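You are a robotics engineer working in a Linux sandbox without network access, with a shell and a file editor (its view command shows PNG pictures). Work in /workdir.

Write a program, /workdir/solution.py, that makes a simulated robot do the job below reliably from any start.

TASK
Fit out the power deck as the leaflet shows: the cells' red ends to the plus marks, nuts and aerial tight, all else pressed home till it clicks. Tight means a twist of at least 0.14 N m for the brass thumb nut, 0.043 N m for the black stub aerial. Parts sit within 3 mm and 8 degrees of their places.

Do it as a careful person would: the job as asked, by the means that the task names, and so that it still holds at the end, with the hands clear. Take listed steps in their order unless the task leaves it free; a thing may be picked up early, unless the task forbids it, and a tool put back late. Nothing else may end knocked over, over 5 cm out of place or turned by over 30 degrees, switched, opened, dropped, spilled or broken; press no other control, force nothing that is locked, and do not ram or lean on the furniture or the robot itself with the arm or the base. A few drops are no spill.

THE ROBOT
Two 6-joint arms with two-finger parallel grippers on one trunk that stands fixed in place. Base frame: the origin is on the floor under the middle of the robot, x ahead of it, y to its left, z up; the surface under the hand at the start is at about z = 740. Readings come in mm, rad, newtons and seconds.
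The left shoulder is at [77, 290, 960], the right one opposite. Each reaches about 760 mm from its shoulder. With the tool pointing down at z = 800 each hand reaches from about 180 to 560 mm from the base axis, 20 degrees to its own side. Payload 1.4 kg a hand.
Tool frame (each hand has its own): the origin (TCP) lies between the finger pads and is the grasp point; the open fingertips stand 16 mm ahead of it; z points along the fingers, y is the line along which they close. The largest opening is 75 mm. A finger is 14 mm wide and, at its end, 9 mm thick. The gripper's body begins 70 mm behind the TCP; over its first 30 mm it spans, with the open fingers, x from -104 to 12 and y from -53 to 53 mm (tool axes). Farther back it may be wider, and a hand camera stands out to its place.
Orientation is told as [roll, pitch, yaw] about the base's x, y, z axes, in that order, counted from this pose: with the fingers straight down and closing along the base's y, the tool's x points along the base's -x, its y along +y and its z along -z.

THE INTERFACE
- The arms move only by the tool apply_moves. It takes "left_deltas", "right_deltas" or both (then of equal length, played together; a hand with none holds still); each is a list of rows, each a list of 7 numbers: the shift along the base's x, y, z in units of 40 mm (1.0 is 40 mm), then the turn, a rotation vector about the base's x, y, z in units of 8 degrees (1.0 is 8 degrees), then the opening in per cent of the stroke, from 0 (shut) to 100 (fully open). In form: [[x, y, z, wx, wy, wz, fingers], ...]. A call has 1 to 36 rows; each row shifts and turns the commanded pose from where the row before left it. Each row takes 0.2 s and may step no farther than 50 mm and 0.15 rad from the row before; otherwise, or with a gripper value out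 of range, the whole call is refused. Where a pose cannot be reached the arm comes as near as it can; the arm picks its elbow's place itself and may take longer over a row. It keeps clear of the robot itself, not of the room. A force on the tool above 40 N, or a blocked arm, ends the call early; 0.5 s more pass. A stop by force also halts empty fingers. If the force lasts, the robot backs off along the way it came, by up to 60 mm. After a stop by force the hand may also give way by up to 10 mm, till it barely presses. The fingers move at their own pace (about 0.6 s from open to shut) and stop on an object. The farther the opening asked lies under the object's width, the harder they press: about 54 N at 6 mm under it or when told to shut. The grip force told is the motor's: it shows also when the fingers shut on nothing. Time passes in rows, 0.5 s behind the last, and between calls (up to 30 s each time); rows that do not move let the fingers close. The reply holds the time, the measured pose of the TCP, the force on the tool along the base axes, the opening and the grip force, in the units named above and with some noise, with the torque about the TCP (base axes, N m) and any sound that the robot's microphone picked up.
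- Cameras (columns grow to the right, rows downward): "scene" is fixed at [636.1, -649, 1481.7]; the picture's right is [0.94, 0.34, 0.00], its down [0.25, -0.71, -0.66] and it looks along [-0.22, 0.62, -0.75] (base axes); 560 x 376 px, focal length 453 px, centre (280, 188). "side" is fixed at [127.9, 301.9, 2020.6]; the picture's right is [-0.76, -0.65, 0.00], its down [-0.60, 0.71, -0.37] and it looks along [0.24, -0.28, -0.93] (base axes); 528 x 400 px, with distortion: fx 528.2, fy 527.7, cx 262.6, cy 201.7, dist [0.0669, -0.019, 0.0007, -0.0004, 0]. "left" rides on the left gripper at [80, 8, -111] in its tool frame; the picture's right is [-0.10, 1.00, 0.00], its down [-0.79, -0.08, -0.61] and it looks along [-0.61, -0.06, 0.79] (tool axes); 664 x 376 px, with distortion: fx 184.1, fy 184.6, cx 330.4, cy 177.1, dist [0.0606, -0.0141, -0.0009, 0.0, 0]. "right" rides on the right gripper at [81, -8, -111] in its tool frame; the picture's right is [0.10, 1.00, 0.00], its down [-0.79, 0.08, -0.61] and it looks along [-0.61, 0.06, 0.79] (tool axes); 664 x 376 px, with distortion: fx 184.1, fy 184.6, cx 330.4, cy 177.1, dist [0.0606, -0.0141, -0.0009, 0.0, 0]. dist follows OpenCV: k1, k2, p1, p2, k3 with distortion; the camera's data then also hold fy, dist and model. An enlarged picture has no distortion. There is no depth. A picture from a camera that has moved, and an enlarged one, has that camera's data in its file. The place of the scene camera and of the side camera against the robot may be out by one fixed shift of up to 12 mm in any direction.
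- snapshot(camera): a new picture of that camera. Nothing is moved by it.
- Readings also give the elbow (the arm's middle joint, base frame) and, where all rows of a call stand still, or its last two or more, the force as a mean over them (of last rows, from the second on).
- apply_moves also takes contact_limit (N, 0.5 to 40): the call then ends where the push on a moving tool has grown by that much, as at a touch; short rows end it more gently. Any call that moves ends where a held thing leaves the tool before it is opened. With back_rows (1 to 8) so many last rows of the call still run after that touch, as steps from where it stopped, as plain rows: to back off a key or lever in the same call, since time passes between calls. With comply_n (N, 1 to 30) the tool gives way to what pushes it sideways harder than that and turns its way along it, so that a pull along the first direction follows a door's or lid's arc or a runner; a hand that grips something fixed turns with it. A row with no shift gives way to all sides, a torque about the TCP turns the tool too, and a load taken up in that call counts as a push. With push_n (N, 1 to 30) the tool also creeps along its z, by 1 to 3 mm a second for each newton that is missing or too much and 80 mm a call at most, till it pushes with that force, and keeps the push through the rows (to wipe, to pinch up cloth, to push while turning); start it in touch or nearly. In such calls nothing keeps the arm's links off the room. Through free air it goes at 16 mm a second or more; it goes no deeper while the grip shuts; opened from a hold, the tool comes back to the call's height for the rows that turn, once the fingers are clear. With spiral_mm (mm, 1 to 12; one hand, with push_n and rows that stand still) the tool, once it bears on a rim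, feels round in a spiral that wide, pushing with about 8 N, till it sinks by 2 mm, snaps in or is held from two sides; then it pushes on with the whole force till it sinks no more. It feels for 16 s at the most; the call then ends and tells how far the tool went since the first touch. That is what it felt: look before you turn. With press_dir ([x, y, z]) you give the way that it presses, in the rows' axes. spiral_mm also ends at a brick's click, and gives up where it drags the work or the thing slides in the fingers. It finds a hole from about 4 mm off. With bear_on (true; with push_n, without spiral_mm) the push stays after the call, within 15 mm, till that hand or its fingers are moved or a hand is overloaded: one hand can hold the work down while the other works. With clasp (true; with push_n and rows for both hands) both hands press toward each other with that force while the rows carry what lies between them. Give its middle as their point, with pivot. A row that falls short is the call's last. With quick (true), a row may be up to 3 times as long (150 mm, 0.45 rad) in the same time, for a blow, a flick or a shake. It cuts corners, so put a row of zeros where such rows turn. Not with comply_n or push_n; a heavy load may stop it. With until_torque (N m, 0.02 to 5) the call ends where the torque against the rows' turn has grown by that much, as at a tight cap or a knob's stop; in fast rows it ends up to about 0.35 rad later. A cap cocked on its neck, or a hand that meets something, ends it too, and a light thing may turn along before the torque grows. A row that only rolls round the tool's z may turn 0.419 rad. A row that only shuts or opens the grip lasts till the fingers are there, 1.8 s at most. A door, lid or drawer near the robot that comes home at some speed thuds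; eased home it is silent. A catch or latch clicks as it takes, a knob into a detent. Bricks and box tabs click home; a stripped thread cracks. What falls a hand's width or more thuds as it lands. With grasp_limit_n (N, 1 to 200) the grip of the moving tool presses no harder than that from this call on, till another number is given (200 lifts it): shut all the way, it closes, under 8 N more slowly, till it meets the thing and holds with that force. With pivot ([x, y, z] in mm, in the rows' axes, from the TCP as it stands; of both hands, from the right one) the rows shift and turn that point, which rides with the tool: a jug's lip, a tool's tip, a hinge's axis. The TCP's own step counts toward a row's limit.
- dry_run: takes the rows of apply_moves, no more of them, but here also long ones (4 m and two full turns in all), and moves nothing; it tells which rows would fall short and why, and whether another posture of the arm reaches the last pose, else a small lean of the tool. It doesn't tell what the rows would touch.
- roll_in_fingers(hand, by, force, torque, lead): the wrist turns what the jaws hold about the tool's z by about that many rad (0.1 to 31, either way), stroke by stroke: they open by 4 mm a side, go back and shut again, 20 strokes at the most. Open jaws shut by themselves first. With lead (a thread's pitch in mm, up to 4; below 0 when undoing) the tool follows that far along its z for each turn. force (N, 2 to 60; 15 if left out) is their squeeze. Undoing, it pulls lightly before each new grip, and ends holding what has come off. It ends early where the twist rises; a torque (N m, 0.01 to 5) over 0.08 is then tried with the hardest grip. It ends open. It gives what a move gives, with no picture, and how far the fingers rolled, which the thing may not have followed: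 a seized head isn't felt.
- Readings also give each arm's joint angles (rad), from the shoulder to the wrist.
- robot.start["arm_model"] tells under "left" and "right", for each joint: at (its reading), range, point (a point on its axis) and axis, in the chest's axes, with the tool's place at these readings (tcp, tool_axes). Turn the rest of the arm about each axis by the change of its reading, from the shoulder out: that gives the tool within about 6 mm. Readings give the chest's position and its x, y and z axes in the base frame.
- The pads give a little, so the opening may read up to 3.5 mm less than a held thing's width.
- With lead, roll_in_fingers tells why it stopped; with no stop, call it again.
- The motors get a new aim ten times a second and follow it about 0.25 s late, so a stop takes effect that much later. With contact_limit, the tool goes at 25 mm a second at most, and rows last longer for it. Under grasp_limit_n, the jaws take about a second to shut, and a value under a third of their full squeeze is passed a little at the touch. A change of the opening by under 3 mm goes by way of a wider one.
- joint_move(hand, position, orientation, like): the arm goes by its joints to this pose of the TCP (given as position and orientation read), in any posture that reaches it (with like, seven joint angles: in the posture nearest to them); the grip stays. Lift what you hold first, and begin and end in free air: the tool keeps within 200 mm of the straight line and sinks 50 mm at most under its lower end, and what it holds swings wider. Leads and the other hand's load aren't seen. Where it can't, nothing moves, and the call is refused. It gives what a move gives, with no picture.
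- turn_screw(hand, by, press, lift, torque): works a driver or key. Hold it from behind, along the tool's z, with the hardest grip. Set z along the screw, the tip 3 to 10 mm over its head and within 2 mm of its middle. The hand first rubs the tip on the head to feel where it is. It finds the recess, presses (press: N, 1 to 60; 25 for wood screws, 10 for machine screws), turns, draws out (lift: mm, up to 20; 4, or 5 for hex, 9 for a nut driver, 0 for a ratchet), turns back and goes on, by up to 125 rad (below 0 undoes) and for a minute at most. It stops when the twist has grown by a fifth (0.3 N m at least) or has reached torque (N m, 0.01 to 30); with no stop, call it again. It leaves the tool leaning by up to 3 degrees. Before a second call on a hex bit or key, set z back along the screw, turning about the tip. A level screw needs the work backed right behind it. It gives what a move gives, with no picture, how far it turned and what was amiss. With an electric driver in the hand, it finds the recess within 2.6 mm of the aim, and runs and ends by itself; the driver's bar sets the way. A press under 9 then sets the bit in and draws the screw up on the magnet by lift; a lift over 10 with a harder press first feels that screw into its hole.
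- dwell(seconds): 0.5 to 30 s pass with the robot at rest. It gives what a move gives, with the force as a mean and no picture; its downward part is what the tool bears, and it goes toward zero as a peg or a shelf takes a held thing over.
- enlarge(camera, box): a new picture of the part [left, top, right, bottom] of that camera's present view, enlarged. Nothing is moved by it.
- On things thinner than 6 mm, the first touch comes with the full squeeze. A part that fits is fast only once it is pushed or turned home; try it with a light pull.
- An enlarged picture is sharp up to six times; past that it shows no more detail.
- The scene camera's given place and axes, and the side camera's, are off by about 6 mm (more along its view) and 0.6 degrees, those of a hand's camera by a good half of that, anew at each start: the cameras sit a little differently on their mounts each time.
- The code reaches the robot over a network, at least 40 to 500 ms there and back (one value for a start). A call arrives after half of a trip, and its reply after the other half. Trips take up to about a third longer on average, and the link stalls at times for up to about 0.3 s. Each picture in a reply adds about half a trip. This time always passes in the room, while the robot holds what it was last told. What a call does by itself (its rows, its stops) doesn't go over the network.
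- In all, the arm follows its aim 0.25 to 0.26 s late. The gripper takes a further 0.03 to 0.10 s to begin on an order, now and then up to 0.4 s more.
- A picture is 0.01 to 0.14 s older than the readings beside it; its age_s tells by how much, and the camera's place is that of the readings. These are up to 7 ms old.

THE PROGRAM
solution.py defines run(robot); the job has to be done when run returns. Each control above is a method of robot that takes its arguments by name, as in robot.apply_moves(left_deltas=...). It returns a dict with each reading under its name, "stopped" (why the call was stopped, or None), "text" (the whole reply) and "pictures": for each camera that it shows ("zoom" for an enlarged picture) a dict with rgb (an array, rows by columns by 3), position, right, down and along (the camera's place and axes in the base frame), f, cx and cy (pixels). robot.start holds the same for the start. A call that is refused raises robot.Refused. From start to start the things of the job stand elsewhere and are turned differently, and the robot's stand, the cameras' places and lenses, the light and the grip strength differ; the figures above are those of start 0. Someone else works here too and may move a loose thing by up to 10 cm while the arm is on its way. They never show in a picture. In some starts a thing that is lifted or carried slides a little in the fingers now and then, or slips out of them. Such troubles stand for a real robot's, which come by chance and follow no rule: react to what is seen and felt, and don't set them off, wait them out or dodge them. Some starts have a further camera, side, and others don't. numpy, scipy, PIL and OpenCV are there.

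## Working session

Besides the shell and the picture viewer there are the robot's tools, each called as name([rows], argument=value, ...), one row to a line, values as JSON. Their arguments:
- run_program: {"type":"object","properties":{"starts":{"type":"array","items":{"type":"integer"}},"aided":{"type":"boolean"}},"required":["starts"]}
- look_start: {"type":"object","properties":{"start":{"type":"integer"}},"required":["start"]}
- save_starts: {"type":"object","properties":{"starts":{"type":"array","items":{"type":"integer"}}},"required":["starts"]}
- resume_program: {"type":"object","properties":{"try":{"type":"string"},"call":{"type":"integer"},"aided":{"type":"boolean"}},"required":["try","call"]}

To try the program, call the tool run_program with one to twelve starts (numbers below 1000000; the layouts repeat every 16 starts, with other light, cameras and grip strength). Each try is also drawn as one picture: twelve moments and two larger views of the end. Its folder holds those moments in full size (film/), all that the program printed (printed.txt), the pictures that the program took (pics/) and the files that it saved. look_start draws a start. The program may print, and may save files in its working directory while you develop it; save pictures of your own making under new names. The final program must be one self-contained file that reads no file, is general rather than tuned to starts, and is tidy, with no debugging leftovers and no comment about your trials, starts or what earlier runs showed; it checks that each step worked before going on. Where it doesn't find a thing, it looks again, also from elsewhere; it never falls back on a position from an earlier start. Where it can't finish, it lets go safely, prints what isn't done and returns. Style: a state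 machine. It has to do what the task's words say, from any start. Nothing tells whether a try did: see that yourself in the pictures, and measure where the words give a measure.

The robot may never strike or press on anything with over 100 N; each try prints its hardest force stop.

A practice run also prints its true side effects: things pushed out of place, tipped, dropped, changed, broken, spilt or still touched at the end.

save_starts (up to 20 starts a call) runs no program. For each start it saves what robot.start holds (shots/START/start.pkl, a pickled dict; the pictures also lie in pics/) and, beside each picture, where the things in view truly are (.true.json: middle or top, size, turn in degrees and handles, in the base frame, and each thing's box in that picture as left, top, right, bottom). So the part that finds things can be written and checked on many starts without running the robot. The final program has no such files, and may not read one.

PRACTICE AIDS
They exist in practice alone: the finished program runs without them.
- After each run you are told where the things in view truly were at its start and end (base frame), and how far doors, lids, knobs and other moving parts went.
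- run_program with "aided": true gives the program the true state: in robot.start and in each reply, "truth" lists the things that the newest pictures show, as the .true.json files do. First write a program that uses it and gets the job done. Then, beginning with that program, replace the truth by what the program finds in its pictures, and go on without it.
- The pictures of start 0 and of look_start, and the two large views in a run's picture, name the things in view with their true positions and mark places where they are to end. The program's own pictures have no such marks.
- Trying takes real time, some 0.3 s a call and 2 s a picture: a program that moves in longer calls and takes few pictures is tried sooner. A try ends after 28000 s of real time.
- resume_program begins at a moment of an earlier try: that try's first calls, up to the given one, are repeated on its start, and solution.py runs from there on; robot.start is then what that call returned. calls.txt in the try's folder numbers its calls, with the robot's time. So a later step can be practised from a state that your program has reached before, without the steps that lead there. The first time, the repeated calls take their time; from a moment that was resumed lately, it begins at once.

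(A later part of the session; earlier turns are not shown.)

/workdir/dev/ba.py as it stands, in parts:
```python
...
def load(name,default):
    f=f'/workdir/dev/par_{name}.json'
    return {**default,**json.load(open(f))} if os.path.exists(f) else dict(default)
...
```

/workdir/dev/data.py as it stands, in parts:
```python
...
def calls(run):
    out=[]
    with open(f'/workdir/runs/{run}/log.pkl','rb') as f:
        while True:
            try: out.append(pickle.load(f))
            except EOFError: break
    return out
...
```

View /workdir/start0/pics/000_scene.png

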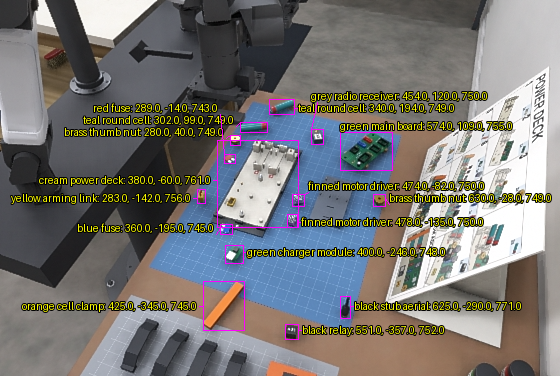

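View /workdir/pics/leaflet.png

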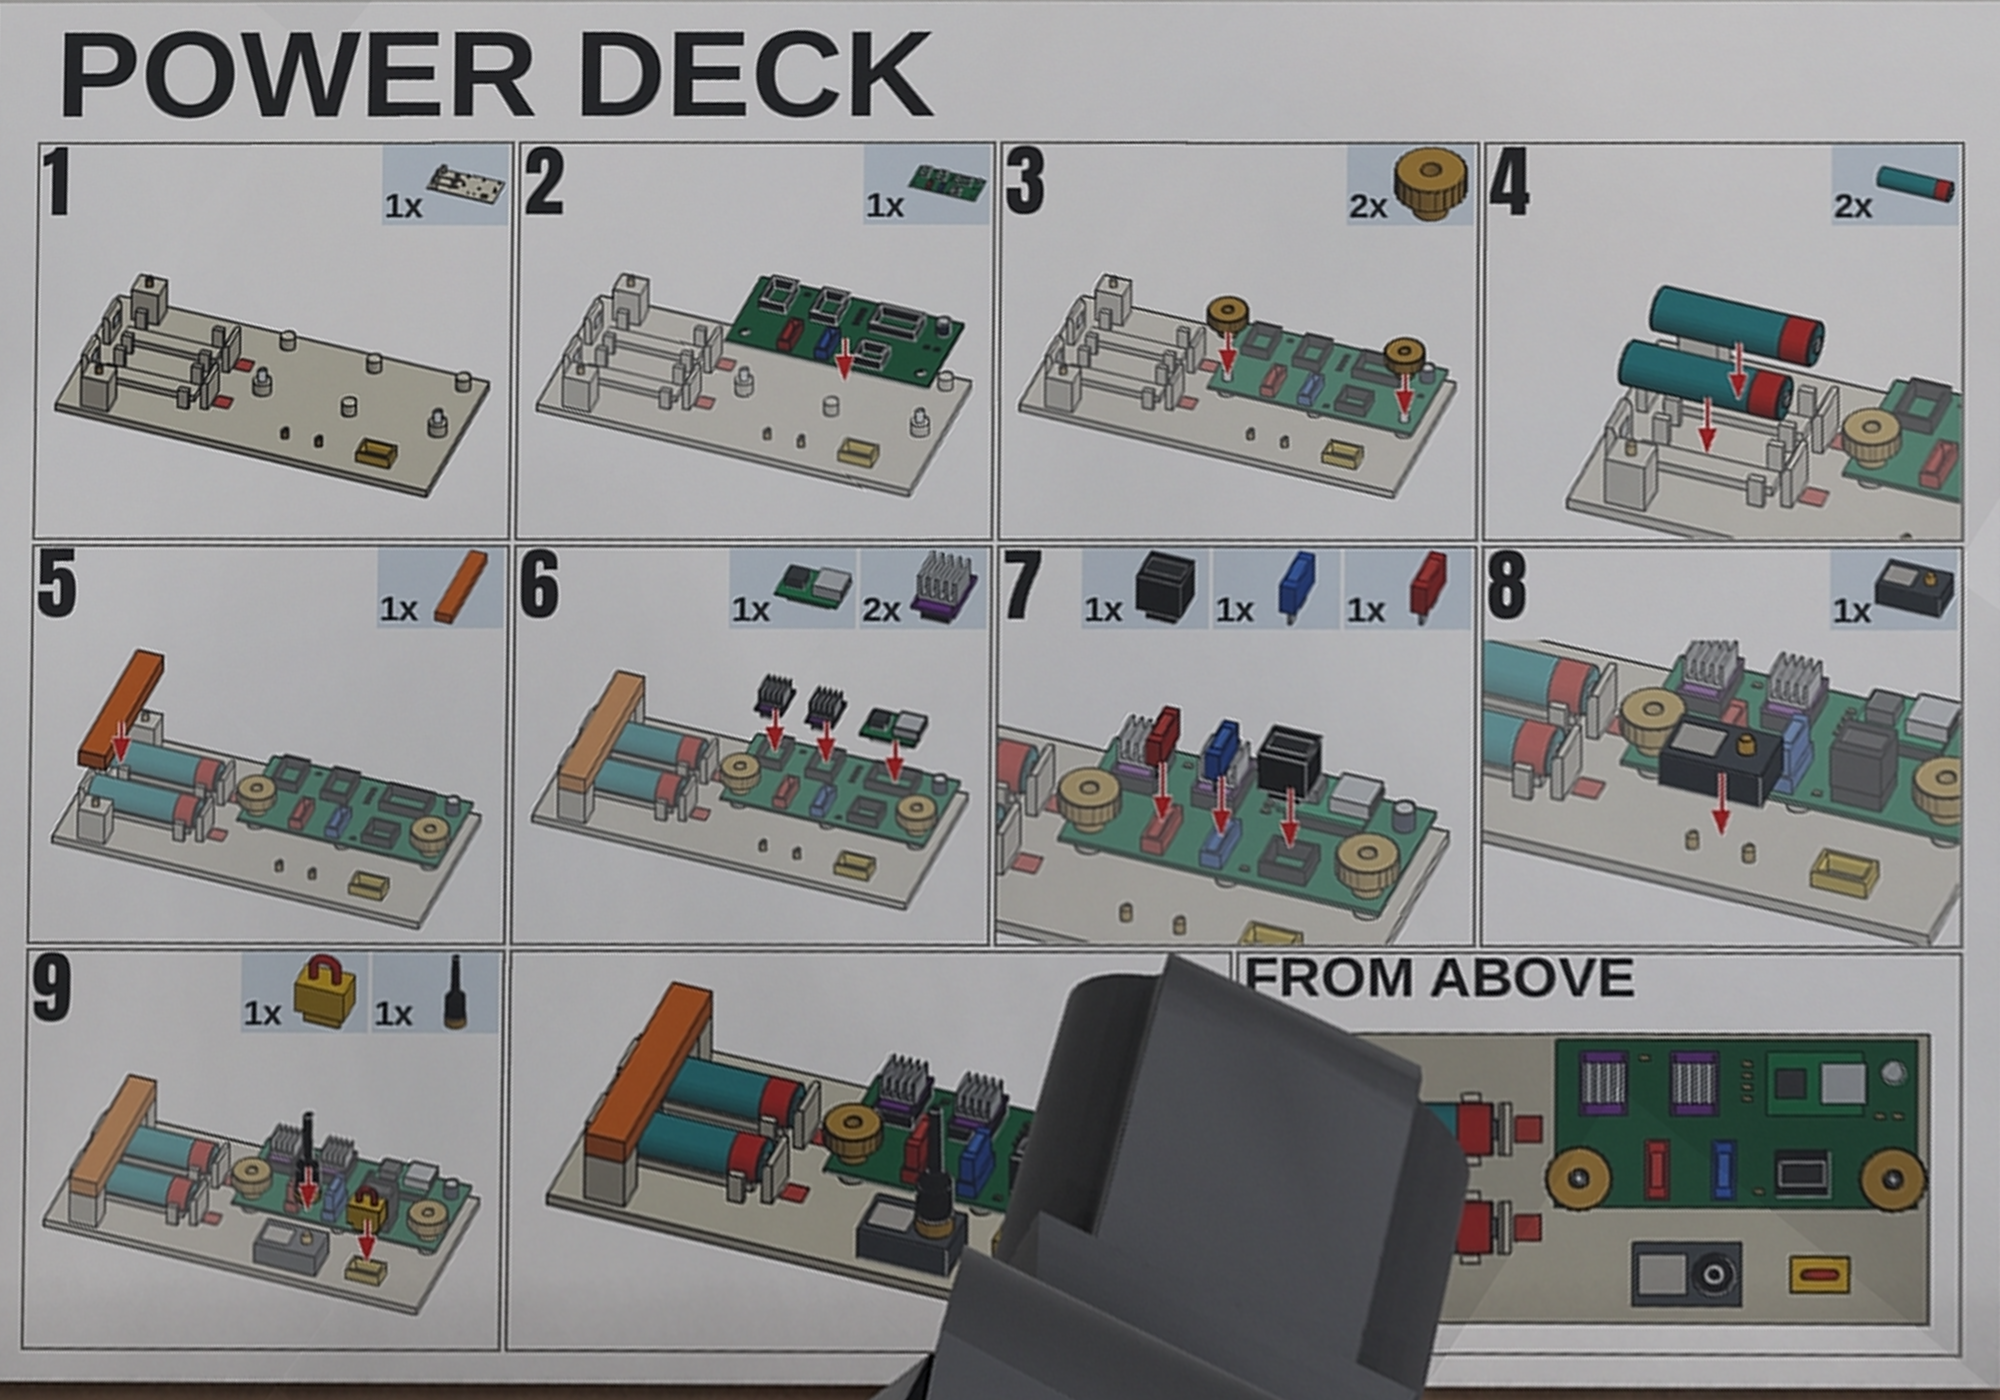

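```bash
cd /workdir && cat dev/det.py; python3 - <<'E'
import json
L=json.load(open('dev/layouts.json'))
print(L['0'][0])
for k in sorted(L,key=int):
    print(k,' '.join('%s(%d,%d)'%(t['name'].split()[-1][:4],t['centre'][0],t['centre'][1]) for t in L[k]))
E
```

```text
exec(open('/workdir/dev/base.py').read())
if __name__=='__main__':
  rows=[]; times=[]
  for run in sys.argv[1:]:
    P=pictures(run)
    for n,k in kept(run,'survey'):
        t=time.time(); v=survey_view(run,n,k,P); p=v.picture; cam=v.camera; t1=time.time(); F=v.find([(K,K.usual) for K in KINDS],lambda w:np.linalg.inv(spread(np.eye(4),[4,4,3],[2.5,2.5,8]))); T=truth(run,k['D']); hit=set()
        for m in F:
            d,i=min([(norm((m.middle-q)[:2]),i) for i,(K,q) in enumerate(T) if K is m.kind] or [(0,-1)])
            good=d<16 if i>=0 else norm(apply(inv(k['D']),m.middle)[:2]-[20,140])<60
            if good: hit.add(i)
            rows.append((run,n,m.kind.name,good,m.quality,*m.match.parts,m.match.likeness,d,apply(inv(k['D']),m.middle)))
        for i,(K,q) in enumerate(T):
            if i not in hit and p.contains(p.pixels(apply(inv(cam),q)),45) and v.at(v.free,q): print('MISS',run,n,K.name)
        times.append(time.time()-t)
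  pickle.dump(rows,open('/tmp/rows.pkl','wb'))
  print('time',np.mean(times))
  for name in sorted({r[2] for r in rows}):
    for good in (True,False):
        rs=[r for r in rows if r[2]==name and r[3]==good]; rs.sort(key=lambda r:r[4]*(1 if good else -1))
        if good and rs: print(name,len(rs),'median',np.median([r[4:10] for r in rs],0))
        for r in rs[:1 if good else 3]: print('   ','ok ' if good else 'BAD%d'%len(rs),r[0][-2:],r[1],np.array(r[4:10]),r[10].round())
{'name': 'green main board', 'centre': [574.0, 109.0, 755.0], 'size': [120.0, 58.0, 11.0], 'yaw': -115.0, 'tilt': 0, 'foot_top_z': [750.0, 761.0], 'box': [302, 188, 353, 212]}
0 boar(574,109) nut(280,40) nut(630,-28) cell(340,194) cell(302,99) clam(425,-345) driv(478,-135) driv(474,-82) modu(400,-246) fuse(289,-14) fuse(360,-195) rela(551,-357) rece(454,120) aeri(625,-290) link(283,-142) deck(380,-60)
1 boar(544,176) nut(454,242) nut(465,160) cell(500,-106) cell(569,36) clam(467,-219) driv(353,-177) driv(306,-110) modu(519,-278) fuse(276,-68) fuse(555,-230) rela(286,23) rece(284,132) aeri(596,-137) link(586,-91) whee(352,-494)
2 boar(553,234) nut(289,199) nut(412,217) cell(487,-123) cell(486,178) clam(697,-243) driv(264,-29) driv(471,43) modu(282,-96) fuse(345,269) fuse(391,-113) rela(283,34) rece(396,274) aeri(591,-83) link(389,-209) mudg(325,-355)
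3 boar(505,181) nut(218,82) nut(567,0) cell(251,202) cell(343,189) clam(568,-310) driv(531,-181) driv(463,-328) modu(343,-208) fuse(275,-260) fuse(443,-172) rela(428,84) rece(408,177) aeri(595,-117) link(423,-10) deck(330,-10)
4 boar(484,146) nut(310,152) nut(397,208) cell(564,-22) cell(577,214) clam(430,-310) driv(218,-23) driv(467,-209) modu(388,-194) fuse(422,-44) fuse(590,-301) rela(245,-204) rece(420,94) aeri(589,-186) link(430,-107) whee(302,-544)
5 boar(591,189) nut(394,212) nut(645,38) cell(474,-123) cell(290,59) clam(404,-213) driv(466,-26) driv(610,-224) modu(316,-124) fuse(544,-259) fuse(496,145) rela(289,123) rece(346,273) aeri(561,-152) link(652,-56) deck(380,40)
6 boar(494,68) nut(265,121) nut(419,96) cell(232,45) cell(301,56) clam(520,-382) driv(281,-433) driv(416,-118) modu(496,-271) fuse(593,-170) fuse(237,-94) rela(224,-228) rece(371,88) aeri(505,-323) link(431,-239) deck(330,-110)
7 boar(529,237) nut(614,165) nut(276,-68) cell(408,274) cell(472,5) clam(466,-152) driv(308,194) driv(494,142) modu(610,110) fuse(510,-268) fuse(619,-281) rela(599,-55) rece(364,225) aeri(551,-116) link(262,78) mudg(325,-355)
8 boar(486,244) nut(574,181) nut(384,241) cell(286,48) cell(514,-71) clam(529,-261) driv(529,-171) driv(338,-157) modu(490,142) fuse(310,244) fuse(285,-17) rela(382,-212) rece(626,75) aeri(448,-215) link(461,-122) rest(486,244)
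9 boar(597,48) nut(474,-140) nut(289,-116) cell(613,-240) cell(497,-263) clam(618,-379) driv(351,-331) driv(286,-220) modu(635,-169) fuse(525,-426) fuse(369,105) rela(468,-191) rece(457,124) aeri(531,-318) link(275,-293) deck(380,-110)
10 boar(576,51) nut(210,-40) nut(219,200) cell(454,-204) cell(327,201) clam(576,-78) driv(380,-183) driv(422,-112) modu(249,-277) fuse(284,-223) fuse(474,-283) rela(428,-333) rece(246,129) aeri(531,-104) link(610,-315) deck(330,-10)
11 boar(448,207) nut(232,-158) nut(528,125) cell(265,166) cell(287,246) clam(588,-295) driv(550,-207) driv(420,-284) modu(280,-219) fuse(353,-203) fuse(426,67) rela(558,-50) rece(522,187) aeri(395,-222) link(561,-90) whee(302,-544)
12 boar(346,536) nut(227,423) nut(362,421) cell(679,172) cell(518,431) clam(521,243) driv(509,104) driv(431,110) modu(397,65) fuse(221,364) fuse(480,408) rela(658,301) rece(234,227) aeri(577,378) link(609,126) deck(346,262)
13 boar(556,197) nut(462,45) nut(459,277) cell(603,-107) cell(485,-133) clam(527,-217) driv(406,-268) driv(320,-243) modu(369,-139) fuse(354,289) fuse(584,306) rela(399,-204) rece(450,196) aeri(521,-70) link(280,-45) whee(352,-494)
14 boar(527,151) nut(343,290) nut(647,239) cell(365,-216) cell(499,-58) clam(583,19) driv(643,-13) driv(471,-159) modu(294,-82) fuse(590,286) fuse(358,233) rela(557,-110) rece(302,188) aeri(441,-256) link(289,-231) whee(352,-494)
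15 boar(402,209) nut(319,165) nut(272,229) cell(449,105) cell(426,-81) clam(363,-296) driv(242,16) driv(260,122) modu(386,-205) fuse(677,-209) fuse(519,125) rela(336,-206) rece(490,241) aeri(571,-214) link(464,-132) mudg(275,-405)
```

```bash
cd /workdir && python3 - <<'E'
import json,glob
seen={}
for f in sorted(glob.glob('shots/*/pics/*.true.json')):
    d=json.load(open(f)); d=d if isinstance(d,list) else d.get('things',d)
    for t in d:
        seen.setdefault(t['name'],[]).append((f.split('/')[1],t))
for k,v in seen.items(): print(k,len(v),{a:b for a,b in v[0][1].items() if a not in('name','box')})
E
grep -c . runs/014_start17/dbg.txt; python3 - <<'E'
import sys; sys.path.insert(0,'/workdir/dev')
from data import *
cs=calls('014_start17')
for c in cs[3:5]: print(c[1],{k:(v if k not in('pictures',) else '..') for k,v in c[3].items()})
E
```

```text
green main board 64 {'centre': [574.0, 109.0, 755.0], 'size': [120.0, 58.0, 11.0], 'yaw': -115.0, 'tilt': 0, 'foot_top_z': [750.0, 761.0]}
brass thumb nut 128 {'centre': [280.0, 40.0, 749.0], 'size': [22.0, 22.0, 18.0], 'yaw': 147.0, 'tilt': 0, 'foot_top_z': [740.0, 758.0]}
teal round cell 128 {'centre': [340.0, 194.0, 749.0], 'size': [65.0, 18.0, 18.0], 'yaw': -130.0, 'tilt': 0, 'foot_top_z': [740.0, 758.0]}
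orange cell clamp 64 {'centre': [425.0, -345.0, 745.0], 'size': [16.0, 94.0, 11.0], 'yaw': -14.0, 'tilt': 0, 'foot_top_z': [740.0, 751.0]}
finned motor driver 128 {'centre': [478.0, -135.0, 750.0], 'size': [16.0, 22.0, 20.0], 'yaw': 5.0, 'tilt': 0, 'foot_top_z': [740.0, 760.0]}
green charger module 64 {'centre': [400.0, -246.0, 748.0], 'size': [33.0, 22.0, 16.0], 'yaw': -98.0, 'tilt': 0, 'foot_top_z': [740.0, 756.0]}
red fuse 64 {'centre': [289.0, -14.0, 743.0], 'size': [6.0, 19.0, 20.0], 'yaw': 155.0, 'tilt': 90, 'foot_top_z': [740.0, 746.0]}
blue fuse 64 {'centre': [360.0, -195.0, 745.0], 'size': [6.0, 19.0, 20.0], 'yaw': 90.0, 'tilt': 90, 'foot_top_z': [740.0, 751.0]}
black relay 64 {'centre': [551.0, -357.0, 752.0], 'size': [18.0, 16.0, 25.0], 'yaw': -170.0, 'tilt': 0, 'foot_top_z': [740.0, 765.0]}
grey radio receiver 64 {'centre': [454.0, 120.0, 750.0], 'size': [36.0, 22.0, 21.0], 'yaw': 119.0, 'tilt': 0, 'foot_top_z': [740.0, 761.0]}
black stub aerial 64 {'centre': [625.0, -290.0, 771.0], 'size': [15.0, 15.0, 62.0], 'yaw': 174.0, 'tilt': 0, 'foot_top_z': [740.0, 802.0]}
yellow arming link 64 {'centre': [283.0, -142.0, 756.0], 'size': [19.0, 12.0, 33.0], 'yaw': -74.0, 'tilt': 0, 'foot_top_z': [740.0, 773.0]}
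cream power deck 28 {'centre': [380.0, -60.0, 761.0], 'size': [220.0, 100.0, 34.0], 'yaw': -90.0, 'tilt': 0, 'foot_top_z': [744.0, 778.0]}
pickup rear right wheel 20 {'centre': [352.0, -494.0, 766.0], 'moves': 'turns', 'axis': [1.0, 0.0, 0.0], 'pivot': [352.0, -494.0, 766.0], 'now': 0.0, 'shut_open': [0.0, 360.0]}
black mudguard 12 {'centre': [275.0, -405.0, 750.0], 'size': [86.0, 22.0, 21.0], 'yaw': -88.0, 'tilt': 0, 'foot_top_z': [740.0, 761.0]}
board rest 4 {'centre': [486.0, 244.0, 745.0], 'size': [80.0, 64.0, 10.0], 'yaw': -93.0, 'tilt': 0, 'foot_top_z': [740.0, 750.0]}
32
dwell {'stopped': None, 'text': 't: 7.2\nleft_position: [394.4, 17.8, 834.0]\nleft_orientation: [0.002, -0.002, -1.75]\nleft_contact_force: [0.3, -0.7, 0.4]\nleft_mean force: [-0.11, 0.37, 0.48]\nleft_wrist_torque: [0.02, -0.02, 0.03]\nleft_finger_gap: 74.9\nleft_grip_force: 0.2\nleft_joint angles: [0.784, 0.838, 0.0, 1.222, 1.079, 1.569, -0.967]\nleft_elbow: [214.6, 150.5, 1139.6]\nright_position: [260.4, -460.6, 957.7]\nright_orientation: [-0.007, 0.003, -0.002]\nright_contact_force: [-0.3, -0.6, 0.0]\nright_mean force: [-0.06, -0.13, -0.03]\nright_wrist_torque: [0.02, 0.01, 0.0]\nright_finger_gap: 74.7\nright_grip_force: 0.1\nright_joint angles: [-0.578, 0.082, 0.0, 1.829, 1.23, 1.58, -0.574]\nright_elbow: [94.4, -322.8, 1224.0]\nchest position: [0.0, -0.1, 960.1]\nchest axes: [[1.0, 0.0, 0.0], [0.0, 1.0, 0.0], [0.0, 0.0, 1.0]]', 't': 7.2, 'left_position': [394.4, 17.8, 834.0], 'left_orientation': [0.002, -0.002, -1.75], 'left_contact_force': [0.3, -0.7, 0.4], 'left_mean force': [-0.11, 0.37, 0.48], 'left_wrist_torque': [0.02, -0.02, 0.03], 'left_finger_gap': 74.9, 'left_grip_force': 0.2, 'left_joint angles': [0.784, 0.838, 0.0, 1.222, 1.079, 1.569, -0.967], 'left_elbow': [214.6, 150.5, 1139.6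], 'right_position': [260.4, -460.6, 957.7], 'right_orientation': [-0.007, 0.003, -0.002], 'right_contact_force': [-0.3, -0.6, 0.0], 'right_mean force': [-0.06, -0.13, -0.03], 'right_wrist_torque': [0.02, 0.01, 0.0], 'right_finger_gap': 74.7, 'right_grip_force': 0.1, 'right_joint angles': [-0.578, 0.082, 0.0, 1.829, 1.23, 1.58, -0.574], 'right_elbow': [94.4, -322.8, 1224.0], 'chest position': [0.0, -0.1, 960.1], 'chest axes': [[1.0, 0.0, 0.0], [0.0, 1.0, 0.0], [0.0, 0.0, 1.0]], 'pictures': '..'}
enlarge {'stopped': None, 'text': '6.09 times; it has an f, cx and cy of its own', '6.09 times; it has an f, cx and cy of its own': '', 'pictures': '..'}
```

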